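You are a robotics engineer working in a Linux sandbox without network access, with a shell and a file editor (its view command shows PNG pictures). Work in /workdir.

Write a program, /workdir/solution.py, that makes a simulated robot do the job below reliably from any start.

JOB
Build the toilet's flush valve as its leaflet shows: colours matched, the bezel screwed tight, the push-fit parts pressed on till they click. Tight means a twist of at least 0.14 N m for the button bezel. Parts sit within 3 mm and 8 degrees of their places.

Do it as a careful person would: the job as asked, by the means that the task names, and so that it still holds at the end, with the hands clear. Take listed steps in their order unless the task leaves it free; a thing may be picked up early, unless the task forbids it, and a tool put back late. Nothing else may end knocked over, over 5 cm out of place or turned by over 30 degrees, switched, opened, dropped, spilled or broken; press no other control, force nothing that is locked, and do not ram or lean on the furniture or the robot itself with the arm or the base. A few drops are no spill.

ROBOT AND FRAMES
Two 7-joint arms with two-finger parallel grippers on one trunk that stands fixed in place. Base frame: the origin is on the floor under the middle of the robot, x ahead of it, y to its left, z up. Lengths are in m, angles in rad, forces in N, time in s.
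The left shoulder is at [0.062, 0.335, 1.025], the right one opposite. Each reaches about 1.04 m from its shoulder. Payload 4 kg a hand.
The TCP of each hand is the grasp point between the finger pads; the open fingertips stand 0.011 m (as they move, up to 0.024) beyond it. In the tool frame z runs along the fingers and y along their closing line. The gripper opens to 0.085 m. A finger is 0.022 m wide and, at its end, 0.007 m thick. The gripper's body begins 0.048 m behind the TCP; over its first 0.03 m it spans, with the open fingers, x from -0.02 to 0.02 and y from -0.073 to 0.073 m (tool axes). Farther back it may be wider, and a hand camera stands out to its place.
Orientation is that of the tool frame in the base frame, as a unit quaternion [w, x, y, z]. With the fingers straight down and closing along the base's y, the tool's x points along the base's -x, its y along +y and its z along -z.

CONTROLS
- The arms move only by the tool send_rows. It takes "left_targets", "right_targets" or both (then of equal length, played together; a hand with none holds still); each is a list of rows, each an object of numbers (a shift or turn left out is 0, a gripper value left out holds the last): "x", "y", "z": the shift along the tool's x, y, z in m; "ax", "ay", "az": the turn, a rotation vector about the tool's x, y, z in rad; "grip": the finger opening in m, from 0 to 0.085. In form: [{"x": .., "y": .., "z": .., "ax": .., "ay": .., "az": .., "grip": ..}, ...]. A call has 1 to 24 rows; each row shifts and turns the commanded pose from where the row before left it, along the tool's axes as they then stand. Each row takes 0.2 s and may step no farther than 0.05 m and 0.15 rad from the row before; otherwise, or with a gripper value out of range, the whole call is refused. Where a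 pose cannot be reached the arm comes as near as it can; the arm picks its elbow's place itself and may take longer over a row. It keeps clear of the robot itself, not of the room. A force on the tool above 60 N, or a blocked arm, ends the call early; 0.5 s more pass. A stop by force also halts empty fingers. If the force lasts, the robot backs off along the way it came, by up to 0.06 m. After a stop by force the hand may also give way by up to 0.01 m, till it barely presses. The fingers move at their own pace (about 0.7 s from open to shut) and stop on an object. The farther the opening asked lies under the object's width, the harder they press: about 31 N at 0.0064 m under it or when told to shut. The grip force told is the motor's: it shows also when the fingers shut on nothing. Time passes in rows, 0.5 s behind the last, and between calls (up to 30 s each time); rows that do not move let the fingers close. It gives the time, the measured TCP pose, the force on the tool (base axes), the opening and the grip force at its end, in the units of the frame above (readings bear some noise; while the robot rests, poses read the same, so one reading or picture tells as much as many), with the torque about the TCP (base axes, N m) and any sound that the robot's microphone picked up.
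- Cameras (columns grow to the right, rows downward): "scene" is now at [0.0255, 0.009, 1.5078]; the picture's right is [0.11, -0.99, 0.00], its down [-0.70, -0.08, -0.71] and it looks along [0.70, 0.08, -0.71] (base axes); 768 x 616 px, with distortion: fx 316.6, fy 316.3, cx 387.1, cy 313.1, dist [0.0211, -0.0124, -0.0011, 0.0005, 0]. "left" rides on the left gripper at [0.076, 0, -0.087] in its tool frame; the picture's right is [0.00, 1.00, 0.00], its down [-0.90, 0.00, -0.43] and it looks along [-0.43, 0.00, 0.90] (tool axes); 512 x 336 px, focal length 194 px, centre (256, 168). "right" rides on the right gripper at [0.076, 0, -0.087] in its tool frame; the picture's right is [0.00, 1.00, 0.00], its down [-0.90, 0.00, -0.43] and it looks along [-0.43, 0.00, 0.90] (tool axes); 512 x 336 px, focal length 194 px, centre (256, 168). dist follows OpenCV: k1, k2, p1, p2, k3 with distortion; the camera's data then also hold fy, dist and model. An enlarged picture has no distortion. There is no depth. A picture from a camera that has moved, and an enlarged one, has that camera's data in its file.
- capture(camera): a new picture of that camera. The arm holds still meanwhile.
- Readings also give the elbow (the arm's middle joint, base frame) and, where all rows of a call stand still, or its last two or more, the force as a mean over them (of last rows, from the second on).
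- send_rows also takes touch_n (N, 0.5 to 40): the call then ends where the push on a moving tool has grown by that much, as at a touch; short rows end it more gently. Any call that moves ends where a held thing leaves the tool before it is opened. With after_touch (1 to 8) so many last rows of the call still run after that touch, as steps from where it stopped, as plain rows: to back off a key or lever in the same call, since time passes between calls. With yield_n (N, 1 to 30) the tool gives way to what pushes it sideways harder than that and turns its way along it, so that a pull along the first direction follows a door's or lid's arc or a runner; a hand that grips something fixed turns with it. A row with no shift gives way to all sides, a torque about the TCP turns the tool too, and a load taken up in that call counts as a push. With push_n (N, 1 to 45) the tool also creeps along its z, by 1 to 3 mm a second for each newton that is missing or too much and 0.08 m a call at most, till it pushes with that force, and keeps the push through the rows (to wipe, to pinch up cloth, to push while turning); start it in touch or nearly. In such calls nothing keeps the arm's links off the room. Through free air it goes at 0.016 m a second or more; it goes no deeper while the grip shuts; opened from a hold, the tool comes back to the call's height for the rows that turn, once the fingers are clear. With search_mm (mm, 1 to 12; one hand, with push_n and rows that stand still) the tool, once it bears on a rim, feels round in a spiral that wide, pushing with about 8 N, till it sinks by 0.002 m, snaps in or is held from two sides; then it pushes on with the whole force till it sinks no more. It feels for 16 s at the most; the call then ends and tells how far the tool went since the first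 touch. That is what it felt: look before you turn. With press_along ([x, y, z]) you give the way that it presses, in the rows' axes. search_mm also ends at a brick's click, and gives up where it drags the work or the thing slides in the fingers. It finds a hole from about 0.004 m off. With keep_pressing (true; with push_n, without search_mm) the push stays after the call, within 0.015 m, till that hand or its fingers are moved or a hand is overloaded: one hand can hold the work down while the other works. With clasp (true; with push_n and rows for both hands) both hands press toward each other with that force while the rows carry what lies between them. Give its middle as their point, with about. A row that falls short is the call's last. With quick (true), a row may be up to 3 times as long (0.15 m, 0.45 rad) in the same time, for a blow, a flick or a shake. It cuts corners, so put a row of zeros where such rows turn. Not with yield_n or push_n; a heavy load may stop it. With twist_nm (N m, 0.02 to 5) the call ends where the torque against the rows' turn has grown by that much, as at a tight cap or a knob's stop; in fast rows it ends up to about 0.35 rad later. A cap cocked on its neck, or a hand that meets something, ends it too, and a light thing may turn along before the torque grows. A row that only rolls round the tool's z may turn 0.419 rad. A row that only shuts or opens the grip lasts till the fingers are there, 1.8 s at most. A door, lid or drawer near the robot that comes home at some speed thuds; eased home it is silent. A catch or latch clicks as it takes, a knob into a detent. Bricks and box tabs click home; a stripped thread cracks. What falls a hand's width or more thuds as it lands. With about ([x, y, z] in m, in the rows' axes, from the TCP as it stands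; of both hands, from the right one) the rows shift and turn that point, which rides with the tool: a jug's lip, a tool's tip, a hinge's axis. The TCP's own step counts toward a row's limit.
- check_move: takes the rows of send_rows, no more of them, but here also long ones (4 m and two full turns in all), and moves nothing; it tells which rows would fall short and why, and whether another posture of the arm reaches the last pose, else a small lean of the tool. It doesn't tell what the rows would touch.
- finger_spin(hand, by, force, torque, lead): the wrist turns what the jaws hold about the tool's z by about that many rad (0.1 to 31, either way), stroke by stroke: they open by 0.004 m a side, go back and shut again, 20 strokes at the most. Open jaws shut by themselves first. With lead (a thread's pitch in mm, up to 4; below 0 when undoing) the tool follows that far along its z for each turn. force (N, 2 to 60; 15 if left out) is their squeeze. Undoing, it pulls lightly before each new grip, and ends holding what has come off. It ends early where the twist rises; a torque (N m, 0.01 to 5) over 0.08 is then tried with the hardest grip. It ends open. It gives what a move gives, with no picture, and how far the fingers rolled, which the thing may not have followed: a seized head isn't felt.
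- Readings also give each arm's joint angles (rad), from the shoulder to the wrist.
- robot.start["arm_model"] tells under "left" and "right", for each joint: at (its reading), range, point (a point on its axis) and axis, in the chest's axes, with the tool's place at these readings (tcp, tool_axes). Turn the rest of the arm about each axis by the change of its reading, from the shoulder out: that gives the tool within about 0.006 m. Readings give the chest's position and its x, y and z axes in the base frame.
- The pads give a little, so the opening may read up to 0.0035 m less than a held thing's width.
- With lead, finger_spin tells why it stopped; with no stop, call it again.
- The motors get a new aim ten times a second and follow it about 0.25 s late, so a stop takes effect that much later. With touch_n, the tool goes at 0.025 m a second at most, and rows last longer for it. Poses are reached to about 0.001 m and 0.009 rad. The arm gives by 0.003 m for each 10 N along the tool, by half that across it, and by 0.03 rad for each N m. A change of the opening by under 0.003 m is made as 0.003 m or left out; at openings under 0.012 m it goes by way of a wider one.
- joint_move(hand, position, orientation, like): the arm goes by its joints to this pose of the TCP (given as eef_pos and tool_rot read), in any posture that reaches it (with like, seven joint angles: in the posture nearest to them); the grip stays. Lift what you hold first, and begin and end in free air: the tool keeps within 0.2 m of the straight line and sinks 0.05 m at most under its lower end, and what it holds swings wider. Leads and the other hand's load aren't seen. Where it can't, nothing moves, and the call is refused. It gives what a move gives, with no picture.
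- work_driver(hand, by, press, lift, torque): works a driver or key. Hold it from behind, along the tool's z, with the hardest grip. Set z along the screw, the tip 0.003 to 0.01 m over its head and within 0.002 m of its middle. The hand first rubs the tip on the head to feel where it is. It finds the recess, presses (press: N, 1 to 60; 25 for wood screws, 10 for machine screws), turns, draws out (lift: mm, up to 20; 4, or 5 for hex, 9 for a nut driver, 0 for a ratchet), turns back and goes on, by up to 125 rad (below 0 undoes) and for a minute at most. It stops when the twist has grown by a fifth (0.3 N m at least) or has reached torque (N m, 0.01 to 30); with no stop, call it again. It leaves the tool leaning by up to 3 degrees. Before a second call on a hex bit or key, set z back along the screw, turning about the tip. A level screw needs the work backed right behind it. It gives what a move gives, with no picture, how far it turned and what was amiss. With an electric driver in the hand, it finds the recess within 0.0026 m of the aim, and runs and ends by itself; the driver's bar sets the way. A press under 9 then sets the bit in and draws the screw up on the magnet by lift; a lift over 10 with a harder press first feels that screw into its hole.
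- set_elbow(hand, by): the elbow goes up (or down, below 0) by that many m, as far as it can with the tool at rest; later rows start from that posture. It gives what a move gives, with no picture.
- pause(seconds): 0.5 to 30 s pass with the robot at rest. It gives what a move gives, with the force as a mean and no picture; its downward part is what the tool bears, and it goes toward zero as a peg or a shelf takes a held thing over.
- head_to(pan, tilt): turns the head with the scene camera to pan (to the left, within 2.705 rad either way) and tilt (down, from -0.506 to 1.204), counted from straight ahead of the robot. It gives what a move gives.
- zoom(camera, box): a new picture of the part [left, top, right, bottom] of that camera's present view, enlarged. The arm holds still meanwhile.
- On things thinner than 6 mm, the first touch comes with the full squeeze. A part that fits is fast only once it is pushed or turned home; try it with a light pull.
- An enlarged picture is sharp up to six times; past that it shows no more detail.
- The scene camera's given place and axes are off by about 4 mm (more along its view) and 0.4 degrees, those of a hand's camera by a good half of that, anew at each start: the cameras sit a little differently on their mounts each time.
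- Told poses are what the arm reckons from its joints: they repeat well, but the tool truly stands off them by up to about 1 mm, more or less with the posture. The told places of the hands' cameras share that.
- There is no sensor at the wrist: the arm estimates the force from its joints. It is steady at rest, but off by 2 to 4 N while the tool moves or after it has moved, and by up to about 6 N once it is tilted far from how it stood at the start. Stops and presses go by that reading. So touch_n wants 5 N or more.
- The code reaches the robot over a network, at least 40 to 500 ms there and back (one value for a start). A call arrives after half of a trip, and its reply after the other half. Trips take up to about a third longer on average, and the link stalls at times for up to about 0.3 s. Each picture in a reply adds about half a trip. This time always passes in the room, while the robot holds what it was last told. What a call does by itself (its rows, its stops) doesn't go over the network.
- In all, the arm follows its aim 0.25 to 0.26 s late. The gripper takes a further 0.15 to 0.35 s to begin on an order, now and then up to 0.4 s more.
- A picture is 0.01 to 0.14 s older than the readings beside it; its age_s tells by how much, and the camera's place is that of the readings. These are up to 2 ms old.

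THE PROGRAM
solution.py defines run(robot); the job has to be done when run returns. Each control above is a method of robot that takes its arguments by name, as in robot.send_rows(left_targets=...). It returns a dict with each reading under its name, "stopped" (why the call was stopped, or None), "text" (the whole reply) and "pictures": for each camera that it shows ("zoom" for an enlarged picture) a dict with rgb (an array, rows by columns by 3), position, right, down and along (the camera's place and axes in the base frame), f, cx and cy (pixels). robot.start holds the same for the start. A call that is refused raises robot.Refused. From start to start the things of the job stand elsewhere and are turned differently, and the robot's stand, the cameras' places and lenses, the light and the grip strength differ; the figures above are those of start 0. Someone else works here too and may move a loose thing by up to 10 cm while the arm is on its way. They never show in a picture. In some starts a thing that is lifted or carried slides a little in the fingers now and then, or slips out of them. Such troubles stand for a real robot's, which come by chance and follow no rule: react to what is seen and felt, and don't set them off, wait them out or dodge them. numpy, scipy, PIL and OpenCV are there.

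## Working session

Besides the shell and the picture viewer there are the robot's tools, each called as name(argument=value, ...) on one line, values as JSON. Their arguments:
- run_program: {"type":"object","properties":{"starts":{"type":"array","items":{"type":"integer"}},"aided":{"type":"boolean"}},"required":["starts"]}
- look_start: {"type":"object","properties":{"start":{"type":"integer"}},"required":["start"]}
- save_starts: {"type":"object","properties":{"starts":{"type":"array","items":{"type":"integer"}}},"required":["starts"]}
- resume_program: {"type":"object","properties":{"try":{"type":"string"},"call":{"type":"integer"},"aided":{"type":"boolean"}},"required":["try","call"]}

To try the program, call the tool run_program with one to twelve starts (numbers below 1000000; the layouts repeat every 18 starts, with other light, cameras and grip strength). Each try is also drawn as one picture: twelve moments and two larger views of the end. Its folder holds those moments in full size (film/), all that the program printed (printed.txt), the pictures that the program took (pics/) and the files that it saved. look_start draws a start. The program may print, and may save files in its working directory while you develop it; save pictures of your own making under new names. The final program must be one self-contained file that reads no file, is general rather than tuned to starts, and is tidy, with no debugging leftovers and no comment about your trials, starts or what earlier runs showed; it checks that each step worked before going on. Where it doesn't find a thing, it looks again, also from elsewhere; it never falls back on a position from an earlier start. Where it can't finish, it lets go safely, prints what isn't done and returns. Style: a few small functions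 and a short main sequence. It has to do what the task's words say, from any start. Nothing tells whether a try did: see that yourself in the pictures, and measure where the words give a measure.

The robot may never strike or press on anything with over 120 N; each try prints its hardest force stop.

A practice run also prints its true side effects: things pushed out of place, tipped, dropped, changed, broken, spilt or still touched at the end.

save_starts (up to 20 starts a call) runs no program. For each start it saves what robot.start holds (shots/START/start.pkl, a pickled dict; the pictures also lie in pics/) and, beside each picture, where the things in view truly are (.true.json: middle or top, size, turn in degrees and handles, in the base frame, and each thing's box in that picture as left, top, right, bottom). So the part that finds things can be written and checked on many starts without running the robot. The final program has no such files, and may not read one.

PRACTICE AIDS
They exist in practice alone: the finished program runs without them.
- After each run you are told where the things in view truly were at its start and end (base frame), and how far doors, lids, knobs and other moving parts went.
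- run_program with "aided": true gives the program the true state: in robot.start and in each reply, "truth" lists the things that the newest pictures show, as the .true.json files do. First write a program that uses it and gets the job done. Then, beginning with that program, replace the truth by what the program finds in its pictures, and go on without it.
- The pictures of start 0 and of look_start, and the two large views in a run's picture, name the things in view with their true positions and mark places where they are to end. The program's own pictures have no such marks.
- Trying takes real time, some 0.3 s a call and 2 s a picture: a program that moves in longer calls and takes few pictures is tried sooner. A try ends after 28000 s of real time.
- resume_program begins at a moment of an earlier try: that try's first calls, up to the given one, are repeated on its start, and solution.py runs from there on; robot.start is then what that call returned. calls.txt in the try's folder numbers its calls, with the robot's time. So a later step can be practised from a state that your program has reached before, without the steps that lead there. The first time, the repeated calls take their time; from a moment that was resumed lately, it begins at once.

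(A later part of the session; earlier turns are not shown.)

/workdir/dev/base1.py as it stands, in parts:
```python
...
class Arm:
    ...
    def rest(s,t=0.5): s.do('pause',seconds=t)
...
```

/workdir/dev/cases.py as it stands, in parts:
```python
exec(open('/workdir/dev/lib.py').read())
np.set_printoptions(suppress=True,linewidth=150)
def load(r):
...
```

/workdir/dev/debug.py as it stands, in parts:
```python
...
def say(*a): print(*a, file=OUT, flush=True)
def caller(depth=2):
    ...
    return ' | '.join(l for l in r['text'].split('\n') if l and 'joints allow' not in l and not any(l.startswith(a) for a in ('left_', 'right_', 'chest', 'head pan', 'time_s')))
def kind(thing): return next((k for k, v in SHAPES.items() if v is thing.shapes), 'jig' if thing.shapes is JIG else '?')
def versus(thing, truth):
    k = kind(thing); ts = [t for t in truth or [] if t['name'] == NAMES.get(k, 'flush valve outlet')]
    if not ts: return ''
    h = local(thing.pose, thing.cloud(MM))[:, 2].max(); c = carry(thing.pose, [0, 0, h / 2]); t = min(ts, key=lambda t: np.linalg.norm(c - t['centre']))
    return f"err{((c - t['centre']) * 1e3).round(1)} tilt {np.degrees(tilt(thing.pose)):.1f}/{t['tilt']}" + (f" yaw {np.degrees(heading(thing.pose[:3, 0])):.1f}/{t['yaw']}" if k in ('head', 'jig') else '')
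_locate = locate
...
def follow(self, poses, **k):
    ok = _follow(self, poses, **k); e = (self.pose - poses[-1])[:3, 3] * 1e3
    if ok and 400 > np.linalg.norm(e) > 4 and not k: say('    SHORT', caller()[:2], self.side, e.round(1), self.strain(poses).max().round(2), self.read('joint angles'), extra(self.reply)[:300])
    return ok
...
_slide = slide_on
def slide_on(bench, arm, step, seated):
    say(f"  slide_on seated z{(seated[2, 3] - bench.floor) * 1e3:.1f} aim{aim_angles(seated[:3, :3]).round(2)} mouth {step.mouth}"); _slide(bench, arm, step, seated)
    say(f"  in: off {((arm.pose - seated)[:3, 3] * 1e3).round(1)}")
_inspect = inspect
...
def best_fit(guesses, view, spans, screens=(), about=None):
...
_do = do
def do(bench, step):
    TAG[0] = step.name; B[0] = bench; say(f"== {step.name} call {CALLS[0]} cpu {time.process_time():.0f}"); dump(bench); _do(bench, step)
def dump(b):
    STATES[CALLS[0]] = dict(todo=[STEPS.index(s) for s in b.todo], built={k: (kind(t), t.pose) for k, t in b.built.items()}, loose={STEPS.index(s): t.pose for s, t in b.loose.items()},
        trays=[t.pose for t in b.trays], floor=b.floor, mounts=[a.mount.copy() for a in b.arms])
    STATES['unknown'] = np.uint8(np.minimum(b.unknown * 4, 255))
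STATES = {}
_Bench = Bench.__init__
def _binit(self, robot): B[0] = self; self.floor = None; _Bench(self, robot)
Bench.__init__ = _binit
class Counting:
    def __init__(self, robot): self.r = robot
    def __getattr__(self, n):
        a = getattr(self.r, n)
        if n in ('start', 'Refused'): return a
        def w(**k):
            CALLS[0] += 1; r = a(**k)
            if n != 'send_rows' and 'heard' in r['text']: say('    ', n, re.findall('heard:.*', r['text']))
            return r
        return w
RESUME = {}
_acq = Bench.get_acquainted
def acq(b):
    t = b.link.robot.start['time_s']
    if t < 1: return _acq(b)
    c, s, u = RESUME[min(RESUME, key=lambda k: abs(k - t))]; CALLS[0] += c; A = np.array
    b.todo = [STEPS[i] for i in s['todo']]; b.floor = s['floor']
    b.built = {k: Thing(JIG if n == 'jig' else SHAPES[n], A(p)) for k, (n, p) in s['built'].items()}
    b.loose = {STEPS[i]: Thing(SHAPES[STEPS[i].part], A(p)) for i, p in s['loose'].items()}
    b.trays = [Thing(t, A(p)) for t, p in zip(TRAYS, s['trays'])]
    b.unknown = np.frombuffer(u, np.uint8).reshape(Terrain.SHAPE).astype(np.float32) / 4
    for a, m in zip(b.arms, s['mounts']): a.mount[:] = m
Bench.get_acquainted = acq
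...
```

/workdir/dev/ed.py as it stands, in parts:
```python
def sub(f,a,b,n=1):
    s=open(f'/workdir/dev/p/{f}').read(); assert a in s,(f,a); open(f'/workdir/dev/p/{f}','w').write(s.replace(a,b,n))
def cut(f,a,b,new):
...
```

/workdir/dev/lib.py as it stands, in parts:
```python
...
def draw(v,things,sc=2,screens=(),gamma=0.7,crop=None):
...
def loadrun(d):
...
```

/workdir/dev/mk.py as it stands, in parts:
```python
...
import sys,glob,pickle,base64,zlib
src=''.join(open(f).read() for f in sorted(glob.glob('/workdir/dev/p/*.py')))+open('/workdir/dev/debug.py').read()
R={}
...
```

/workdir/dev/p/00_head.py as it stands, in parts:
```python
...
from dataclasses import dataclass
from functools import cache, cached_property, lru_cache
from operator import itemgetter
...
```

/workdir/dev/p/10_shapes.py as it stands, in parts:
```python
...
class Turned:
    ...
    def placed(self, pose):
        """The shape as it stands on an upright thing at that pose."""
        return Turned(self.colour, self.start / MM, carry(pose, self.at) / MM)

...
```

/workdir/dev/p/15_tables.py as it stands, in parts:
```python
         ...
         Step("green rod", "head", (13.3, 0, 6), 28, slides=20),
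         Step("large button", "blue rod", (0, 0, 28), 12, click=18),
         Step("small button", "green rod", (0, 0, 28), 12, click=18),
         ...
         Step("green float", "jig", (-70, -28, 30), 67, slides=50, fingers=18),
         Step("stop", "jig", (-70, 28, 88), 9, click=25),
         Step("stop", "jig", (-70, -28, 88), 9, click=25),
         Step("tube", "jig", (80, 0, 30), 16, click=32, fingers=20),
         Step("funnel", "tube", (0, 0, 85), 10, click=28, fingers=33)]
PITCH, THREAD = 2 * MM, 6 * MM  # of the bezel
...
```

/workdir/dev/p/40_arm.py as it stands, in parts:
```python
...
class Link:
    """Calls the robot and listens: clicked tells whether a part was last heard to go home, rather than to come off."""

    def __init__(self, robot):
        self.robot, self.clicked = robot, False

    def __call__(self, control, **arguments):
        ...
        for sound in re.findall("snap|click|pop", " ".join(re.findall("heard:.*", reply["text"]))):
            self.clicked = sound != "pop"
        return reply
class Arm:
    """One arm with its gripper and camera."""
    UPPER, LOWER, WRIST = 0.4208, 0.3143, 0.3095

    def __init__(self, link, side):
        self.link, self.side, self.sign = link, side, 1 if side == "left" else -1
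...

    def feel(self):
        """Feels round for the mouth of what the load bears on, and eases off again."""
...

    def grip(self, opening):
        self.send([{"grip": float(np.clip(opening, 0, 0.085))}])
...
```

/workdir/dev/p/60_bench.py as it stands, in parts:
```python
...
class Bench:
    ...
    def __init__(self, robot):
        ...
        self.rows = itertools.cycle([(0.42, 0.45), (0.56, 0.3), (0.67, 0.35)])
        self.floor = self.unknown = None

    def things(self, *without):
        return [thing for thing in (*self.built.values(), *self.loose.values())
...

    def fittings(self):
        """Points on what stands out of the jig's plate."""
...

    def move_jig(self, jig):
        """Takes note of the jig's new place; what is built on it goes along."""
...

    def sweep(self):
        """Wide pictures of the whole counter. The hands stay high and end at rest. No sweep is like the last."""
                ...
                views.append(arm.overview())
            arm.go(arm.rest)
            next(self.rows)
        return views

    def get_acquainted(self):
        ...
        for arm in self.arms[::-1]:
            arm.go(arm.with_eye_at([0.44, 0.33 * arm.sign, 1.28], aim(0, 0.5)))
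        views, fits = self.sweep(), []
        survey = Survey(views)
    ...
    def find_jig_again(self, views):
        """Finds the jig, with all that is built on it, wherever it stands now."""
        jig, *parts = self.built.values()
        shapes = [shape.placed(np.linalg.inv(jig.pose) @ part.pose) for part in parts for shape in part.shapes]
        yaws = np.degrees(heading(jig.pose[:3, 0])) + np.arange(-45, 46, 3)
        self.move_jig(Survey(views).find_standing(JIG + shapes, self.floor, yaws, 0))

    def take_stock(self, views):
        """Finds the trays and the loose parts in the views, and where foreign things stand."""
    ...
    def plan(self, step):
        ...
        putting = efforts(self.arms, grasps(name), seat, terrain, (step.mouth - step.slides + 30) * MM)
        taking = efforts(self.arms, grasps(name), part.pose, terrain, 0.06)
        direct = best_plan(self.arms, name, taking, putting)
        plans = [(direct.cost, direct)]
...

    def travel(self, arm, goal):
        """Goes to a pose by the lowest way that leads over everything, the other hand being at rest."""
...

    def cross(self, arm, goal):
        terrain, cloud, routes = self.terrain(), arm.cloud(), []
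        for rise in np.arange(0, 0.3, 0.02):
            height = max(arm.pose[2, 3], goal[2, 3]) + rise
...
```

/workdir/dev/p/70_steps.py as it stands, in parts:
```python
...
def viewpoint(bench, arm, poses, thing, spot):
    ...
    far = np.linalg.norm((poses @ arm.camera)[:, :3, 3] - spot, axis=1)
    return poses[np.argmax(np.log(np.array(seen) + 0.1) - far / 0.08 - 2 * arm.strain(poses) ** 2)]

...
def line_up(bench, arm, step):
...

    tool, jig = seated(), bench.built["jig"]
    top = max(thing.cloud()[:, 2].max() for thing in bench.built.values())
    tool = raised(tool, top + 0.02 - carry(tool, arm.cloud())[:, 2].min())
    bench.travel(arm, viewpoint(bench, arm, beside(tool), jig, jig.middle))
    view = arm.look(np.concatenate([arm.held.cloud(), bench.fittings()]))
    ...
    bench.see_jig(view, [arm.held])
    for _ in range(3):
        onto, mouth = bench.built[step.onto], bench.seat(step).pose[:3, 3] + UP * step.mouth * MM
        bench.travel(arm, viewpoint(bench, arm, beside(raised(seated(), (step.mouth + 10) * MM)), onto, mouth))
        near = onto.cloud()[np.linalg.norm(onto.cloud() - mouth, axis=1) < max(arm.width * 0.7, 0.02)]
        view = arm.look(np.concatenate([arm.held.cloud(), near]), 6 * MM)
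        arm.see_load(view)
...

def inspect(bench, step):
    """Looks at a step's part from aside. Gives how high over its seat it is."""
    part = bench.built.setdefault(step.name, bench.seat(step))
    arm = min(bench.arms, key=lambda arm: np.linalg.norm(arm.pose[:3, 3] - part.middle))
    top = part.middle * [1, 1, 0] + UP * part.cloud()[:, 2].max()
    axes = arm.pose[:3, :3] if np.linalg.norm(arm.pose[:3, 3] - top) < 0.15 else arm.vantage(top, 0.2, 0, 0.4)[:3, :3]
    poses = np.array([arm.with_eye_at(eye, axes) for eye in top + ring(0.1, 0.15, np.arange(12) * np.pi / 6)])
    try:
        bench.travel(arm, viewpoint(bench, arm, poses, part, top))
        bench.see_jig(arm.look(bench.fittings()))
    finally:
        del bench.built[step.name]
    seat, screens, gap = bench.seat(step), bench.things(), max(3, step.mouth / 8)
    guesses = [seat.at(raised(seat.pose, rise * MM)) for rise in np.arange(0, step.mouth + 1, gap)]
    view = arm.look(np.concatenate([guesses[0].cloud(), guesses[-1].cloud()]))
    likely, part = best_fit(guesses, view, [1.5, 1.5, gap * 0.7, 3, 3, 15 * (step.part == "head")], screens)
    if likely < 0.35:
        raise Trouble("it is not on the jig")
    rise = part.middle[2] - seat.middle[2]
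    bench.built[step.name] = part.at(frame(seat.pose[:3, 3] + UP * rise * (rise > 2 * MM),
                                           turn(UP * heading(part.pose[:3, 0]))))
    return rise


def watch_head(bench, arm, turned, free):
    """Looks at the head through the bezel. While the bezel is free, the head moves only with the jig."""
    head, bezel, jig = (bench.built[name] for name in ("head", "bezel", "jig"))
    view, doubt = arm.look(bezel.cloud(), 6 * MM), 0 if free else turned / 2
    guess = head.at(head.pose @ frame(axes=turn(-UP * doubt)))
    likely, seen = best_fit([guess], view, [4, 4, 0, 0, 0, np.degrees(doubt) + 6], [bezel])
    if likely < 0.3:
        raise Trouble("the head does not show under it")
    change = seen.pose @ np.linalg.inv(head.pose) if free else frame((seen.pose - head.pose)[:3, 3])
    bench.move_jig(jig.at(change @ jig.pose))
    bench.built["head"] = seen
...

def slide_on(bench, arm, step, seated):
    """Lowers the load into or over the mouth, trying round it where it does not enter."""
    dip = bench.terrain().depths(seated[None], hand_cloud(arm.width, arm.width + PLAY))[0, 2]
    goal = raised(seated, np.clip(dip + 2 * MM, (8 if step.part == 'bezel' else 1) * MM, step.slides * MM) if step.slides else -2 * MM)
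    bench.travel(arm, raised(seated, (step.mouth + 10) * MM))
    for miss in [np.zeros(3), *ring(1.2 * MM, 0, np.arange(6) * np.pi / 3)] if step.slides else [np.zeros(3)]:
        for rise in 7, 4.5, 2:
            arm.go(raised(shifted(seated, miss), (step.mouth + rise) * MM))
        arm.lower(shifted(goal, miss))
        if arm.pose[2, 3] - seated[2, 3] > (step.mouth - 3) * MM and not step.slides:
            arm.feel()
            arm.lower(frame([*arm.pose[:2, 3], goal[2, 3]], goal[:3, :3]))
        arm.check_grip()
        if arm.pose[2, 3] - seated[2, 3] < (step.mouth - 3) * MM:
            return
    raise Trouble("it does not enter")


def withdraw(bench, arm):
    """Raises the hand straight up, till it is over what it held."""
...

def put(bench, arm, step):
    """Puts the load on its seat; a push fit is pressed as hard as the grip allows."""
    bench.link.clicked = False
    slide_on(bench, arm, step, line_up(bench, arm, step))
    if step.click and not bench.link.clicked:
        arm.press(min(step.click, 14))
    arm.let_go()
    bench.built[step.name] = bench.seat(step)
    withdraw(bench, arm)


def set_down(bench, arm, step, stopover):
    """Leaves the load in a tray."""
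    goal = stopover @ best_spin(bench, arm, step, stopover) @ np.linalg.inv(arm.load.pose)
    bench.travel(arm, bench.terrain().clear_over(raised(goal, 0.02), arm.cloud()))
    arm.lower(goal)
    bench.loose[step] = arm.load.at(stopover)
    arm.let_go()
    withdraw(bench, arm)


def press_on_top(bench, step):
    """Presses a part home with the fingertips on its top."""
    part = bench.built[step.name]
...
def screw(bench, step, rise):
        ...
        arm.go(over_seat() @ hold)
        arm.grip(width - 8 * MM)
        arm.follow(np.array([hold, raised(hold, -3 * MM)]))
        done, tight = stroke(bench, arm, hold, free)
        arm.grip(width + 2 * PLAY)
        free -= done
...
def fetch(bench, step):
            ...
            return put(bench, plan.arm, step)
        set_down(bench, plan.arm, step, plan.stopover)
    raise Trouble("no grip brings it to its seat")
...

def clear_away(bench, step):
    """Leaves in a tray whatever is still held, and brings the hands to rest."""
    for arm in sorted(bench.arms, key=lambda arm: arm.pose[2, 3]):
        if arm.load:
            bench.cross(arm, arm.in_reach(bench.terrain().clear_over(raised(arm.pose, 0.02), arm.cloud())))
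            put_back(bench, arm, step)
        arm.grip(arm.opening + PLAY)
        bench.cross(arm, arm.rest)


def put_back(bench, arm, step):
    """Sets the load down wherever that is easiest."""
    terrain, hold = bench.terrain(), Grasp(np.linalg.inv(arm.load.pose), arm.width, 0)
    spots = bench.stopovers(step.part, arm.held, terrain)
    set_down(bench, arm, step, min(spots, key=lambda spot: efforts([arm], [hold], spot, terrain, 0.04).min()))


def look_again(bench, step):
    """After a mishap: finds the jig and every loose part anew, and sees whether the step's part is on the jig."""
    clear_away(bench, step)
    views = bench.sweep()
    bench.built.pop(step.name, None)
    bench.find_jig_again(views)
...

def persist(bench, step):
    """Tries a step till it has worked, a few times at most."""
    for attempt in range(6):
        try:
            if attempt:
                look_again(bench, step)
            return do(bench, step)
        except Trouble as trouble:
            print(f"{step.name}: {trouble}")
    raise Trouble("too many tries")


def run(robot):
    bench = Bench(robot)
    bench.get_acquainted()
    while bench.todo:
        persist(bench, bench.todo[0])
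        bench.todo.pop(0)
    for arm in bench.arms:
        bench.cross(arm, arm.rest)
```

View /tmp/a.png

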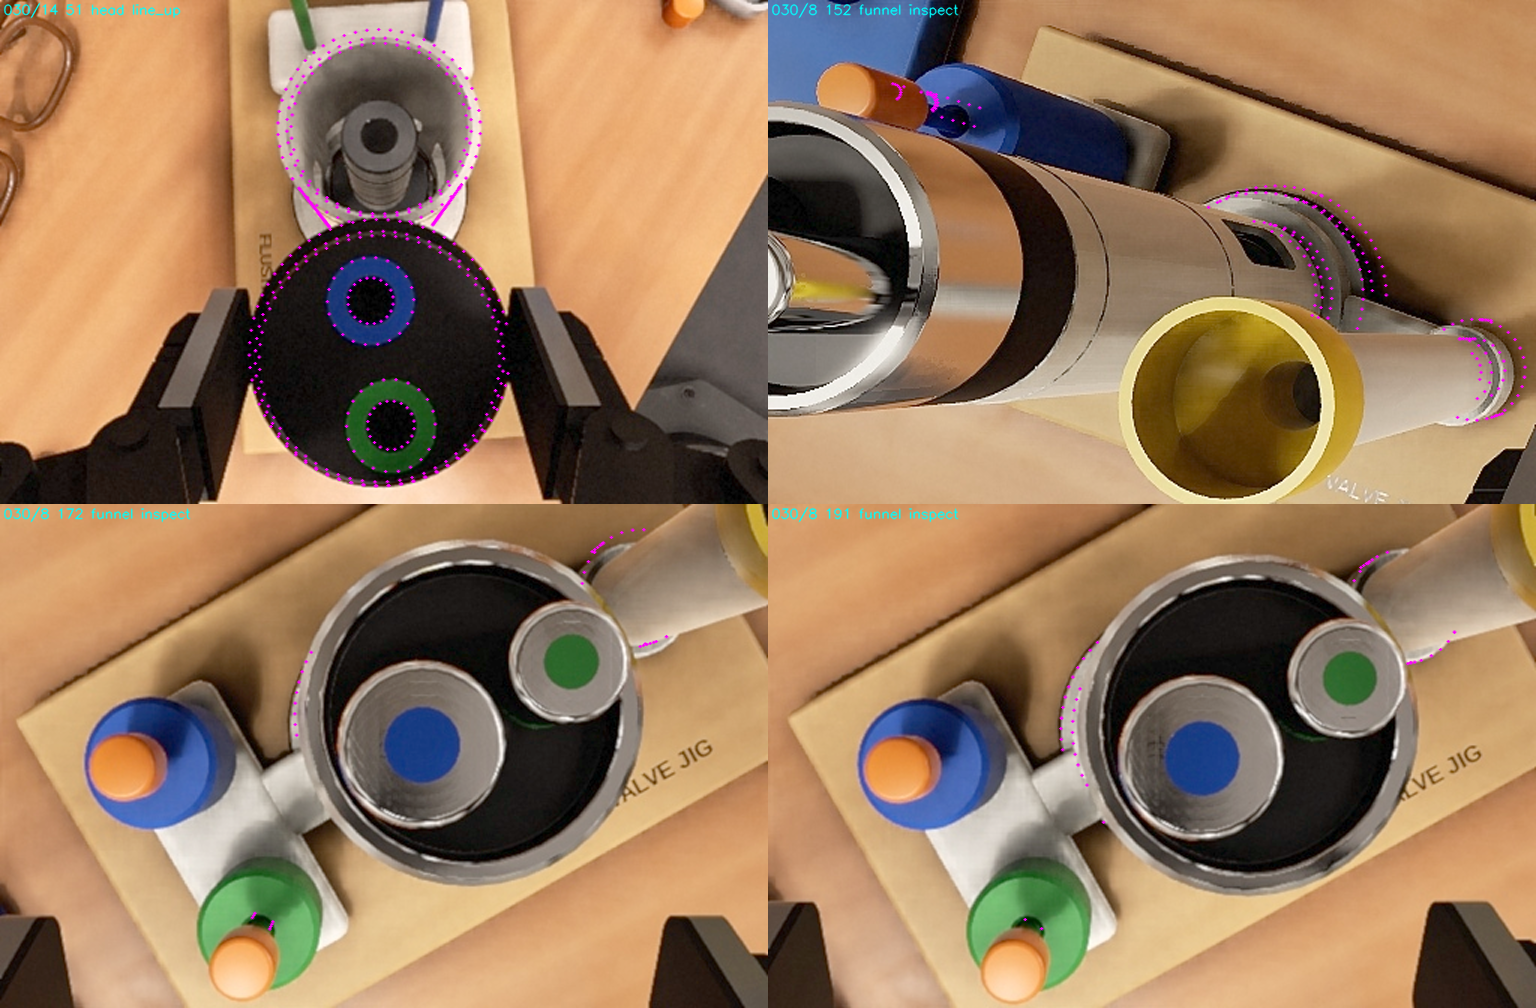

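```bash
cd /workdir; python - <<'E'
import glob,re
for f in sorted(glob.glob('runs/0[12][0-9]_*/log.txt')+glob.glob('runs/030_*/log.txt')):
    L=open(f).read().split('\n'); step=None; out=[]
    for i,l in enumerate(L):
        if l.startswith('=='): step=l[3:].split(' call')[0]
        m=re.search(r'slide_on seated z([\d.]+).*mouth ([\d.]+)',l)
        if m:
            z=float(m[1]); s=[]
            for k in L[i+1:i+14]:
                if 'slide_on' not in k or 'TROUBLE' in k: break
                mm=re.search(r' z([\d.]+)',k)
                if mm: s.append(('F' if 'feel' in k or 'search' in k else '')+f"{float(mm[1])-z:.1f}")
            if len(s)>1: out.append(f"{step}({m[2]}):{','.join(s)}")
            else: out.append('.')
    if out: print(f[5:16],' '.join(out))
E
cat > /tmp/t3.py <<'E'
exec(open('/workdir/dev/lib.py').read())
P,T=loadrun('030_start1'); S=states('030_start1'); print([k for k in S]); s=S[161]
idx=[i for i,p in enumerate(P) if 'sweep' in p['kind']]; print(idx)
views=[pview(P[i]) for i in idx[18:36]]
built={k:thing(*v) for k,v in s['built'].items()}
jig,*parts=built.values()
shapes=[sh.placed(np.linalg.inv(jig.pose)@p.pose) for p in parts for sh in p.shapes]
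sv=Survey(views); t=Thing(JIG+shapes,jig.pose); V=sv.best_views(t)
print(len(V),likeness(t,V),edge_likeness(t,V),likeness(jig,V))
for v in V[:3]:
    print({n:(len(p),v.colour(n,p).mean().round(2)) for n,p in t.patches(v.eye,4*MM).items()})
print({n:len(p) for n,p in t.patches(t.middle+9*UP,4*MM).items()})
g=Thing(JIG+shapes,frame(UP*s['floor'],jig.pose[:3,:3])); print([(a,b.pose[:3,3]) for a,b in sv.sightings(g,sv.cells([]))], jig.pose[:3,3])
sheet([draw(v,[t],1.5) for v in V[:2]],2)
E
OMP_NUM_THREADS=1 python /tmp/t3.py
```

```text
024_start1/ . . cage(6.5):3.6,F3.2,3.6
024_start14 . . cage(6.5):4.6,F4.0,4.3
024_start8/ . . cage(6.5):6.6,F6.6,6.6
026_start1/ . .
026_start14 . . . . .
026_start8/ . . . . .
027_start8/ .
028_start14 .
029_start1/ . . . .
029_start14 . . . head(8):7.5,F2.8,2.7
029_start3/ . . . .
029_start8/ . . . . .
030_start1/ . .
030_start14 . . . head(8):7.1,F2.7,6.7
030_start3/ . . . . .
030_start8/ . . . . . . . . . . . stop of the blue float(9):6.3,F0.7,0.6 . . .
[100, 'unknown', 131, 161]
[0, 1, 2, 3, 4, 5, 6, 7, 8, 9, 10, 11, 12, 13, 14, 15, 16, 17, 42, 43, 44, 45, 46, 47, 48, 49, 50, 51, 52, 53, 54, 55, 56, 57, 58, 59, 60, 61, 62, 63, 64, 65, 66, 67, 68, 69, 70, 71, 72, 73, 74, 75, 76, 77, 78, 79, 80, 81, 82, 83, 84, 85, 86, 87, 88, 89, 90, 91, 92, 93, 94, 95, 96, 97, 98, 99, 100, 101, 102, 103, 104, 105, 106, 107, 108, 109, 110, 111, 112, 113, 114, 115, 116, 117, 118, 119, 120, 121, 122, 123, 124, 125, 126, 127, 128, 129, 130, 131]
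6 0.09147431744843638 0.5488459374043855 0.4508623371622049
{'white': (597, np.float32(0.99)), 'blue': (17, np.float32(0.38)), 'green': (10, np.float32(0.7)), 'tan': (1445, np.float32(0.8)), 'red': (20, np.float32(0.0)), 'grey': (96, np.float32(1.0))}
{'white': (605, np.float32(0.99)), 'blue': (10, np.float32(0.8)), 'green': (10, np.float32(0.84)), 'tan': (1454, np.float32(0.93)), 'red': (20, np.float32(0.0)), 'grey': (96, np.float32(1.0))}
{'white': (599, np.float32(0.97)), 'blue': (10, np.float32(0.29)), 'green': (10, np.float32(0.61)), 'tan': (1387, np.float32(0.89)), 'red': (19, np.float32(0.0)), 'grey': (125, np.float32(0.95))}
{'white': 678, 'blue': 12, 'green': 12, 'tan': 1518, 'red': 33, 'grey': 119}
[] [ 0.60260658 -0.01802754  0.82788454]
```

```bash
cd /workdir; cp -r dev/p dev/p_030; python - <<'E'
exec(open('/workdir/dev/ed.py').read())
sub('10_shapes.py','''        """The shape as it stands on an upright thing at that pose."""
        return Turned(self.colour, self.start / MM, carry(pose, self.at) / MM)''','''        """The shape, without its colour, as it stands on an upright thing at that pose."""
        return Turned(None, self.start / MM, carry(pose, self.at) / MM)''')
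sub('40_arm.py','''    UPPER, LOWER, WRIST = 0.4208, 0.3143, 0.3095
''','''    UPPER, LOWER, WRIST = 0.4208, 0.3143, 0.3095
    POSTURE = [-0.25, -0.4, 0.2, 1.88, -0.15, 1.2, 0.48]  # at rest, with the elbow up
''')
cut('40_arm.py','    def feel(self):','    def grip(self','''    def unwind(self):
        """At rest: brings the elbow back up, since it drifts sideways as the arm works."""
        if np.abs(self.read("joint angles") - self.POSTURE).max() > 0.25:
            with suppress(Trouble):
                self.reply = self.link("joint_move", hand=self.side, position=self.read("eef_pos").tolist(),
                                       orientation=self.read("tool_rot").tolist(), like=self.POSTURE)

''')
sub('60_bench.py','''        self.floor = self.unknown = None

''','''        self.floor, self.unknown, self.mishaps = None, None, 0

    def whim(self, *shape):
        """Small extra costs that make each try after a mishap differ from the one before."""
        return np.random.default_rng(self.mishaps).random(shape) * min(self.mishaps / 2, 2)

''')
cut('60_bench.py','    def fittings(self):','    def move_jig','''    def valve(self):
        """The jig and all that is built on it, as one thing."""
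        jig, *parts = self.built.values()
        shapes = [shape.placed(np.linalg.inv(jig.pose) @ part.pose) for part in parts for shape in part.shapes]
        return Thing(JIG + shapes, jig.pose)

    def fittings(self):
        """Points on what stands out of the jig's plate."""
        cloud = self.valve().cloud(8 * MM)
        return cloud[cloud[:, 2] > self.floor + 22 * MM]

    def see_jig(self, view, screens):
        """Measures where the jig has got to."""
        likely, valve = best_fit([self.valve()], view, [10, 10, 0, 0, 0, 5], [*screens, *self.loose.values()])
        if likely < 0.25:
            raise Trouble("the jig is not where it was seen")
        self.move_jig(valve.pose)

''')
cut('60_bench.py','    def move_jig','    def sweep','''    def move_jig(self, pose):
        """Takes note of the jig's new pose; what is built on it goes along."""
        change = pose @ np.linalg.inv(self.built["jig"].pose)
        self.built = {name: thing.at(change @ thing.pose) for name, thing in self.built.items()}

''')
sub('60_bench.py','''            arm.go(arm.rest)
            next(self.rows)''','''            arm.go(arm.rest)
            arm.unwind()
            next(self.rows)''')
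sub('60_bench.py','''            arm.go(arm.with_eye_at([0.44, 0.33 * arm.sign, 1.28], aim(0, 0.5)))
''','''            arm.go(arm.rest)
            arm.unwind()
''')
sub('60_bench.py','''            arm.go(arm.rest)
            fits.append''','''            arm.go(arm.rest)
            arm.unwind()
            fits.append''')
cut('60_bench.py','        jig, *parts = self.built.values()\n        shapes = [shape.placed(np.linalg.inv(jig.pose) @ part.pose) for part in parts for shape in part.shapes]\n        yaws','    def take_stock','''        valve = self.valve()
        yaws = np.degrees(heading(valve.pose[:3, 0])) + np.arange(-45, 46, 3)
        self.move_jig(Survey(views).find_standing(valve.shapes, self.floor, yaws, 0).pose)

''')
sub('60_bench.py','''        taking = efforts(self.arms, grasps(name), part.pose, terrain, 0.06)
''','''        taking = efforts(self.arms, grasps(name), part.pose, terrain, 0.06) + self.whim(2, 1, len(SPINS))
''')
cut('60_bench.py','    def travel(self','    def cross','''    def park(self, arm):
        if np.linalg.norm((arm.pose - arm.rest)[:3, 3]) > 0.02:
            self.cross(arm, arm.rest)
            arm.unwind()

    def travel(self, arm, goal):
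        """Goes to a pose, the other hand being at rest."""
        self.park(next(other for other in self.arms if other is not arm))
        self.cross(arm, goal)

''')
sub('60_bench.py','''    def cross(self, arm, goal):
''','''    def cross(self, arm, goal):
        """Goes to a pose by the lowest way that leads over everything."""
''')
sub('70_steps.py','''    return poses[np.argmax(np.log(np.array(seen) + 0.1) - far / 0.08 - 2 * arm.strain(poses) ** 2)]''',
'''    costs = far / 0.08 - np.log(np.array(seen) + 0.1) + 2 * arm.strain(poses) ** 2 + bench.whim(len(poses))
    return poses[costs.argmin()]''')
sub('70_steps.py','''    tool, jig = seated(), bench.built["jig"]
    top = max(thing.cloud()[:, 2].max() for thing in bench.built.values())
    tool = raised(tool, top + 0.02 - carry(tool, arm.cloud())[:, 2].min())
''','''    tool, jig = seated(), bench.built["jig"]
    tool = raised(tool, bench.fittings()[:, 2].max() + 0.02 - carry(tool, arm.cloud())[:, 2].min())
''')
cut('70_steps.py','def inspect(','def watch_head','''def inspect(bench, step):
    """Looks at a step's part, from up to three sides. Gives how high over its seat it is."""
    bench.built.setdefault(step.name, bench.seat(step))
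    top = bench.built[step.name].pose[:3, 3] * [1, 1, 0] + UP * bench.built[step.name].cloud()[:, 2].max()
    arm = min(bench.arms, key=lambda arm: np.linalg.norm(arm.pose[:3, 3] - top))
    axes = arm.pose[:3, :3] if np.linalg.norm(arm.pose[:3, 3] - top) < 0.15 else arm.vantage(top, 0.2, 0, 0.4)[:3, :3]
    poses = np.array([arm.with_eye_at(eye, axes) for eye in top + ring(0.1, 0.15, np.arange(12) * np.pi / 6)])
    for _ in range(3):
        bench.travel(arm, viewpoint(bench, arm, poses, bench.built[step.name], top))
        expected = bench.built.pop(step.name)
        with suppress(Trouble):
            bench.see_jig(arm.look(bench.fittings()), [expected])
            return see_seated(bench, arm, step)
        bench.built[step.name] = expected
        poses = poses[np.linalg.norm((poses - arm.pose)[:, :2, 3], axis=1) > 0.075]
    del bench.built[step.name]
    raise Trouble("it is not on the jig")


def see_seated(bench, arm, step):
    seat, gap = bench.seat(step), max(3, step.mouth / 8)
    guesses = [seat.at(raised(seat.pose, rise * MM)) for rise in np.arange(0, step.mouth + 1, gap)]
    view = arm.look(np.concatenate([guesses[0].cloud(), guesses[-1].cloud()]))
    likely, part = best_fit(guesses, view, [1.5, 1.5, gap * 0.7, 3, 3, 15 * (step.part == "head")], bench.things())
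    if likely < 0.35:
        raise Trouble("it does not show on its seat")
    rise = part.middle[2] - seat.middle[2]
    bench.built[step.name] = part.at(frame(seat.pose[:3, 3] + UP * rise * (rise > 2 * MM),
                                           turn(UP * heading(part.pose[:3, 0]))))
    return rise


''')
sub('70_steps.py','bench.move_jig(jig.at(change @ jig.pose))','bench.move_jig(change @ jig.pose)')
cut('70_steps.py','def slide_on(','def withdraw','''def slide_on(bench, arm, step, seated):
    """Lowers the load into or over the mouth, trying round it as well. Tells whether it entered."""
    dip = bench.terrain().depths(seated[None], hand_cloud(arm.width, arm.width + PLAY))[0, 2]
    end = -2 * MM if step.click else np.clip(dip + 2 * MM, THREAD + 2 * MM if step.part == "bezel" else MM, step.slides * MM)
    bench.travel(arm, raised(seated, (step.mouth + 10) * MM))
    for miss in np.zeros(3), *ring(1.2 * MM, 0, np.arange(6) * np.pi / 3):
        for rise in 7, 4.5, 2:
            arm.go(raised(shifted(seated, miss), (step.mouth + rise) * MM))
        arm.lower(raised(shifted(seated, miss), end), 10 if step.click else 6)
        arm.check_grip()
        if arm.pose[2, 3] - seated[2, 3] < (step.mouth - 2.5) * MM:
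            return True
        arm.go(raised(arm.pose, 6 * MM))
    return False


''')
cut('70_steps.py','def put(','def press_on_top','''def put(bench, arm, step):
    """Puts the load on its seat; a push fit is pressed as hard as the grip allows."""
    bench.link.clicked = False
    if not any(slide_on(bench, arm, step, line_up(bench, arm, step)) for _ in range(3)):
        raise Trouble("it does not enter")
    if step.click and not bench.link.clicked:
        arm.press(min(step.click, 14))
    arm.let_go()
    bench.built[step.name] = bench.seat(step)
    withdraw(bench, arm)


def set_down(bench, arm, step, pose):
    """Leaves the load in a tray, at that pose."""
    goal = pose @ np.linalg.inv(arm.load.pose)
    bench.travel(arm, bench.terrain().clear_over(raised(goal, 0.02), arm.cloud()))
    arm.lower(goal)
    bench.loose[step] = arm.load.at(pose)
    arm.let_go()
    withdraw(bench, arm)


''')
sub('70_steps.py','set_down(bench, plan.arm, step, plan.stopover)','set_down(bench, plan.arm, step, plan.stopover @ best_spin(bench, plan.arm, step, plan.stopover))')
sub('70_steps.py','''    for _ in range(3):
        plan = take(bench, step)
''','''    for _ in range(3):
        for arm in bench.arms:
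            bench.park(arm)
        plan = take(bench, step)
''')
cut('70_steps.py','def clear_away(','def look_again','''def clear_away(bench, step):
    """Leaves in a tray whatever is still held, and brings the hands to rest."""
    for arm in sorted(bench.arms, key=lambda arm: arm.pose[2, 3]):
        if arm.load:
            bench.cross(arm, arm.in_reach(bench.terrain().clear_over(raised(arm.pose, 0.02), arm.cloud())))
            put_back(bench, arm, step)
        arm.grip(arm.opening + PLAY)
        bench.park(arm)


def put_back(bench, arm, step):
    """Sets the load down wherever that is easiest: standing or lying if the grip allows, else as it is held."""
    terrain, hold = bench.terrain(), Grasp(np.linalg.inv(arm.load.pose), arm.width, 0)
    askew = resting(arm.load.shapes, arm.held.pose[:3, :3], 0).pose
    options = [(pose, 0) for pose in bench.stopovers(step.part, arm.held, terrain)]
    options += [(shifted(askew, spot), 8) for tray in bench.trays for spot in terrain.roomy_spots(tray)]
    costs = np.array([efforts([arm], [hold], pose, terrain, 0.04)[0, 0] + extra for pose, extra in options])
    option, spin = np.unravel_index((costs + bench.whim(*costs.shape)).argmin(), costs.shape)
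    set_down(bench, arm, step, options[option][0] @ SPINS[spin])


''')
cut('70_steps.py','def persist(',None,'''def persist(bench, step):
    """Tries a step till it has worked, a few times at most."""
    for bench.mishaps in range(8):
        try:
            if bench.mishaps:
                look_again(bench, step)
            return do(bench, step)
        except Trouble as trouble:
            print(f"{step.name}: {trouble}")
    raise Trouble("too many tries")


def run(robot):
    bench = Bench(robot)
    bench.get_acquainted()
    while bench.todo:
        persist(bench, bench.todo[0])
        bench.todo.pop(0)
    for arm in bench.arms:
        bench.park(arm)
''')
E
grep -n "head" dev/p/*.py | grep -v heading | cut -c1-150 | head -40
```

```text
dev/p/15_tables.py:43:    "head": [Turned("black", [0, 0, 24.4, 0, 25, 1, 25, 8, 28.5, 8, 28.5, 20, 24.5, 20, 24.5, 33, 23.5, 34, 0, 34]),
dev/p/15_tables.py:55:    "washer": [(0, 5, 42)], "piston": [(30, 82, 23.4)], "cage": [(40, 100, 57)], "head": [(8, 20, 57)],
dev/p/15_tables.py:82:         Step("head", "cage", (0, 0, 92), 8, click=36),
dev/p/15_tables.py:83:         Step("bezel", "head", (0, 0, 20), 14, fingers=46),
dev/p/15_tables.py:84:         Step("blue rod", "head", (-10.7, 0, 6), 28, slides=20),
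dev/p/15_tables.py:85:         Step("green rod", "head", (13.3, 0, 6), 28, slides=20),
dev/p/15_tables.py:95:HEAD_LEAD = np.radians(6)       # the head goes on this far anticlockwise; the tight bezel takes it back
dev/p/20_views.py:70:        right, below, ahead = self.pose[0, :3] + 1j * self.pose[1, :3]
dev/p/20_views.py:71:        return grain(across * (right - u * ahead)[..., None] + down * (below - v * ahead)[..., None])
dev/p/50_terrain.py:101:    """The cheapest grasp for both ends of a carry. Only the head's turn about its axis matters."""
dev/p/50_terrain.py:102:    costs = taking + (putting if name == "head" else putting.min(-1, keepdims=True))
dev/p/60_bench.py:29:        axes = jig[:3, :3] @ turn(UP * HEAD_LEAD * (step.part == "head"))
dev/p/60_bench.py:32:    def head_offset(self):
dev/p/60_bench.py:33:        """How far anticlockwise the head stands on the jig."""
dev/p/60_bench.py:140:        standing = yaws if name == "head" else [] if "rod" in name else yaws[:1]
dev/p/70_steps.py:13:        ahead = local(pose @ arm.camera, points)
dev/p/70_steps.py:14:        shown = (np.abs(ahead[:, :2]) < ahead[:, 2:] * [1.1, 0.7]).all(1)
dev/p/70_steps.py:28:    spans = [7, 7, 0, 0, 0, 10 * (step.part == "head")] if tilt(part.pose) < 0.01 else [7, 7, 1, 0, 4, 10]
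dev/p/70_steps.py:57:        spans = [3, 3, 0, 0, 0, 10 * (step.onto == "head")]
dev/p/70_steps.py:87:    likely, part = best_fit(guesses, view, [1.5, 1.5, gap * 0.7, 3, 3, 15 * (step.part == "head")], bench.things())
dev/p/70_steps.py:96:def watch_head(bench, arm, turned, free):
dev/p/70_steps.py:97:    """Looks at the head through the bezel. While the bezel is free, the head moves only with the jig."""
dev/p/70_steps.py:98:    head, bezel, jig = (bench.built[name] for name in ("head", "bezel", "jig"))
dev/p/70_steps.py:100:    guess = head.at(head.pose @ frame(axes=turn(-UP * doubt)))
dev/p/70_steps.py:103:        raise Trouble("the head does not show under it")
dev/p/70_steps.py:104:    change = seen.pose @ np.linalg.inv(head.pose) if free else frame((seen.pose - head.pose)[:3, 3])
dev/p/70_steps.py:106:    bench.built["head"] = seen
dev/p/70_steps.py:131:    spin = 0 if step.part == "head" else costs.argmin()
dev/p/70_steps.py:215:    The wrist cannot feel so small a twist. But the head gives way in the cage at well over the twist
dev/p/70_steps.py:216:    that is asked, so the bezel is tight once the head goes along with it. Past the angle that is
dev/p/70_steps.py:217:    sure to be free, the hand turns only as far at a time as the head may go.
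dev/p/70_steps.py:221:        before = bench.head_offset()
dev/p/70_steps.py:227:        watch_head(bench, arm, by, done < free + 0.01)
dev/p/70_steps.py:228:        if -HEAD_LIMIT < bench.head_offset() < -0.025 and wrap(before - bench.head_offset()) > 0.4 * by:
```

```bash
cd /workdir; sed -n "/== blue rod/,\$p" runs/026_start8/log.txt | cut -c1-250 | head -14; grep -h "heard" runs/0[23]*/log.txt | grep -o "heard: [^|]*" | sort | uniq -c; grep -h "see_load" runs/02[6-9]*/log.txt runs/03*/log.txt | awk '{print}' | python -c "
import sys,re
for l in sys.stdin:
    m=re.search(r'moved \[(.*?)\]',l); v=list(map(float,m[1].split()))
    if max(map(abs,v))>2: print(l.strip()[:130])
"; grep -h "TROUBLE" runs/02[4-9]*/log.txt runs/03*/log.txt | sed 's/TROUBLE [0-9]*//' | sort | uniq -c | cut -c1-150
```

```text
== blue rod call 326 cpu 106
  plan 0.6 right aim[-0.7  0.6 -0. ] flaw 0.0 w0.012 
    pic64 look_over blue rod like 0.75 moved [ 0.4 -0.2 -0. ] err[ 1.5  0.2 -0.7] tilt 0.0/0
  plan 0.6 right aim[-0.7  0.6 -0. ] flaw 0.0 w0.012 
    pic65 look_over blue rod like 0.84 moved [-0.3 -0.1 -0. ] err[ 1.3  0.1 -0.7] tilt 0.0/0
    [337] t612 lower<take {'touch_n': 6.0} z52.8 w18.1 f[ 0.5 -1.8  0.3] tq0.05 
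    [338] t614 grip<close_on  z52.7 w12.0 f[ 0.2 -1.7  0.2] tq0.07 
    [340] t620 cross<travel  z231.2 w3.2 f[-0.4 -0.7 -0.9] tq-0.14 stopped in row 19 (right hand): the held thing left the tool; the commanded pose is now the measured one
Traceback (most recent call last):
  File "solution.py", line 1454, in run
    try: _run(Counting(robot))
         ~~~~^^^^^^^^^^^^^^^^^
  File "solution.py", line 1365, in run
    do(bench, bench.todo[0])
pic36 see_load piston like 0.50 moved [ 0.5 -0.2 -2.7] err[-1.6 -2.1 -2.7] tilt 0.8/1
pic42 see_load cage like 0.24 moved [-1.6 -1.4  3.8] err[ 0.6 -2.4  4.3] tilt 0.6/0
pic30 see_load washer like 0.48 moved [-1.5 -0.1 -2.4] err[-1.4 -1.4 -2.8] tilt 0.3/1
pic31 see_load washer like 0.56 moved [ 0.7 -0.8  2.5] err[-1.5 -1.9 -0.8] tilt 1.0/1
pic30 see_load washer like 0.55 moved [ 0.1 -0.2 -2.9] err[ 0.2 -0.8 -1.8] tilt 0.8/0
pic30 see_load washer like 0.61 moved [-0.7 -0.4 -3.1] err[-0.9 -1.2 -3. ] tilt 2.2/0
pic30 see_load washer like 0.55 moved [-0.  -0.5 -2.9] err[ 0.4 -1.4 -2.1] tilt 0.7/1
pic30 see_load washer like 0.60 moved [-0.4 -0.4 -2.9] err[-0.6 -0.9 -1.6] tilt 1.0/1
pic108 see_load large button like 0.55 moved [ 0.3  0.6 -3. ] err[ 0.4  0.6 -3.9] tilt 0.3/0
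      5    ['best_spin', 'set_down', 'put_back'] it sits badly in the fingers
      6    ['cross', 'travel', 'look_over'] the right arm did not get there: out of reach
      5    ['find_standing', 'find_jig_again', 'look_again'] the jig and the trays are not all to be seen
      2    ['inspect', 'inspect', 'do'] it is not on the jig
      5    ['inspect', 'inspect', 'look_again'] it is not on the jig
      1    ['look_over', 'take', 'fetch'] it is not where it was seen
      3    ['persist', 'run', 'run'] too many tries
      1    ['plan', 'plan', 'take'] it is nowhere to be seen
      2    ['see_jig', 'inspect', 'inspect'] the jig is not where it was seen
      1    ['slide_on', 'slide_on', 'put'] it does not enter
```

```bash
cd /workdir; python - <<'E'
exec(open('/workdir/dev/ed.py').read())
sub('40_arm.py','''    """Calls the robot and listens: clicked tells whether a part was last heard to go home, rather than to come off."""

    def __init__(self, robot):
        self.robot, self.clicked = robot, False
''','''    """Calls the robot and listens: clicks counts the parts heard to go home, less those heard to come off."""

    def __init__(self, robot):
        self.robot, self.clicks = robot, 0
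''')
sub('40_arm.py','''            self.clicked = sound != "pop"''','''            self.clicks += -1 if sound == "pop" else 1''')
sub('70_steps.py','''    bench.link.clicked = False
    if not any(''','''    if not any(''')
sub('70_steps.py','''    if step.click and not bench.link.clicked:
        arm.press(min(step.click, 14))''','''    if step.click and bench.link.clicks < 1:
        arm.press(14)''')
sub('70_steps.py','''    bench.link.clicked = False
    for force in (0.7 * step.click, step.click) if step.click else (8, 12):
        if not bench.link.clicked:
            arm.press(force)
''','''    before = bench.link.clicks
    for share in 0.6, 0.8, 1:
        if bench.link.clicks <= before:
            arm.press(share * force)
''')
sub('70_steps.py','def press_on_top(bench, step):\n    """Presses a part home with the fingertips on its top."""','def press_on_top(bench, step, force):\n    """Presses a part home with the fingertips on its top: ever harder, till it clicks or up to that force."""')
sub('70_steps.py','''        arm.grip(width - 8 * MM)
        arm.follow(''','''        arm.grip(width - 8 * MM)
        if abs(arm.opening - width) > 4.5 * MM:
            raise Trouble("the fingers do not hold it")
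        arm.follow(''')
cut('70_steps.py','def do(','def clear_away','''def do(bench, step):
    """Carries out a step and checks it."""
    if step.name not in bench.built:
        fetch(bench, step)
    rise = inspect(bench, step)
    if step.part == "bezel":
        screw(bench, step, rise)
        if bench.link.clicks < 0:
            press_on_top(bench, step, max(each.click for each in STEPS))
        rise = inspect(bench, step)
    elif rise > 2 * MM or step.click and bench.link.clicks < 1:
        press_on_top(bench, step, step.click or 12)
        rise = inspect(bench, step)
    if rise > 2 * MM:
        raise Trouble("it is not down on its seat")


''')
cut('70_steps.py','def persist(',None,'''def persist(bench, name, action, recovery=None):
    """Tries an action till it has worked, a few times at most. Tells whether it did."""
    for bench.mishaps in range(8):
        try:
            if bench.mishaps and recovery:
                recovery()
            action()
            return True
        except Exception as trouble:
            print(f"{name}: {trouble}")
    return False


def let_go_here(arm):
    """The last resort: sets the load down on whatever lies under it."""
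    above = arm.pose
    arm.move(raised(above, -0.3), step=3 * MM, touch_n=6)
    arm.let_go()
    arm.move(above)


def run(robot):
    bench, step = Bench(robot), STEPS[0]
    going = persist(bench, "looking round", bench.get_acquainted)
    while going and bench.todo:
        step, bench.link.clicks = bench.todo[0], 0
        going = persist(bench, step.name, partial(do, bench, step), partial(look_again, bench, step))
        if going:
            bench.todo.pop(0)
    persist(bench, "clearing away", partial(clear_away, bench, step))
    for arm in bench.arms:
        if arm.load:
            let_go_here(arm)
    print(f"Not done: {', '.join(step.name for step in bench.todo)}." if bench.todo else "The valve is built.")
''')
sub('00_head.py','import cache, cached_property, lru_cache','import cache, cached_property, lru_cache, partial')
sub('15_tables.py','8, click=36)','8, click=38)')
sub('15_tables.py','12, click=18)','12, click=22)',2)
sub('15_tables.py','9, click=25)','9, click=30)',2)
sub('15_tables.py','click=32','click=34')
sub('15_tables.py','click=28','click=34')
s=open('dev/debug.py').read()
s=s.replace('''mouth {step.mouth}"); _slide(bench, arm, step, seated)
    say(f"  in: off {((arm.pose - seated)[:3, 3] * 1e3).round(1)}")''','''mouth {step.mouth}"); r = _slide(bench, arm, step, seated)
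    say(f"  in: {r} off {((arm.pose - seated)[:3, 3] * 1e3).round(1)}"); return r''')
s=s.replace("'jig' if thing.shapes is JIG else '?')","'jig' if thing.shapes[0] is JIG[0] else '?')")
s=s.replace("    if not ts: return ''\n","    if not ts: return ''\n    if k == 'jig': thing = Thing(JIG, thing.pose)\n")
s=s.replace("if ok and 400 > np.linalg.norm(e) > 4 and not k:","if ok and 400 > np.linalg.norm(e) > 5 and not k and caller()[0] not in ('screw', 'stroke'):")
s=s.replace("RESUME = {}\n","""RESUME = {}
import builtins
def print(*a, **k):
    e = sys.exc_info()[1]
    if e is not None and not isinstance(e, Trouble) and 'file' not in k: traceback.print_exc(file=OUT)
    builtins.print(*a, **k)
_unwind = Arm.unwind
def unwind(self):
    q = self.read('joint angles'); _unwind(self)
    if np.abs(q - self.POSTURE).max() > 0.8 or np.abs(self.read('joint angles') - self.POSTURE).max() > 0.25: say('    unwind', self.side, q.round(1), self.read('joint angles').round(1), self.pose[:3, 3].round(3))
Arm.unwind = unwind
""")
open('dev/debug.py','w').write(s)
E
cat > dev/absent.py <<'E'

_do2 = do
def do(bench, step):
    if step.name not in bench.built and not bench.mishaps and step.part in ('washer', 'piston', 'cage', 'head', 'bezel', 'large button', 'green float', 'stop', 'funnel', 'tube'):
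        say('== ABSENT', step.name)
        with suppress(Trouble):
            inspect(bench, step); say('  FALSE POSITIVE'); del bench.built[step.name]
    _do2(bench, step)
E
python dev/mk.py dev/absent.py; cat > /tmp/sum.py <<'E'
# compact summary of a run: per step: troubles, worst errors, entries
import sys,glob,re,numpy as np
for f in sorted(glob.glob(f'/workdir/runs/{sys.argv[1]}*/log.txt')):
    print('#',f.split('/')[3]); L=open(f).read().split('\n'); out=[]; z=None
    for l in L:
        if l.startswith('=='): out.append('\n '+re.sub(r' cpu.*|call ','',l[3:])+':') if 'ABSENT' not in l else out.append('\n (absent)')
        elif 'TROUBLE' in l: out.append('!!'+re.sub(r"\[.*\] ",'',l.strip()[8:])[:70]+';')
        elif m:=re.search(r'plan ([\d.]+) (\w)\w+ aim\[\s*(\S+)\s+(\S+)',l):
            if float(m[1])>3 or 'RELAY' in l: out.append(f"P{m[1]}{m[2]}{'-relay' if 'RELAY' in l else ''}")
        elif m:=re.search(r'slide_on seated z([\d.]+)',l): z=float(m[1])
        elif m:=re.search(r'lower<slide_on.* z([\d.]+)',l): out.append(f"in{float(m[1])-z:.1f}")
        elif m:=re.search(r'rise (\S+)',l): out.append(f"r{m[1]}")
        elif m:=re.search(r'pic(\d+) (\w+) (.*) like ([\d.]+) moved \[(.*?)\](?: err\[(.*?)\])?',l):
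            e=np.abs(np.array((m[6] or '0').split(),float)).max()
            if float(m[4])<0.4 or e>3: out.append(f"<{m[1]} {m[2]} {m[4]} e{e:.1f}>")
        elif 'stock' in l: out.append('stock'+l[l.index('yaw'):] if 'yaw' in l else l)
        elif any(k in l for k in ('SHORT','FALSE','Error','unwind')): out.append(l.strip()[:110])
        if m:=re.search(r'press<(\w+).*touch_n.: ([\d.]+)',l): out.append(f"{m[1][1]}{float(m[2]):.0f}")
        if m:=re.search(r"heard: (\w+)",l): out.append(m[1].upper())
        if m:=re.search(r"turn (\d+) (free)? ?offset (\S+) true \[(.*?)\]",l): last=f"off{m[3]}[{m[4]}]"; out[:]=[o for o in out if not o.startswith('off')]; out.append(last)
    print(' '.join(out))
E
```

```text
88082 []
```

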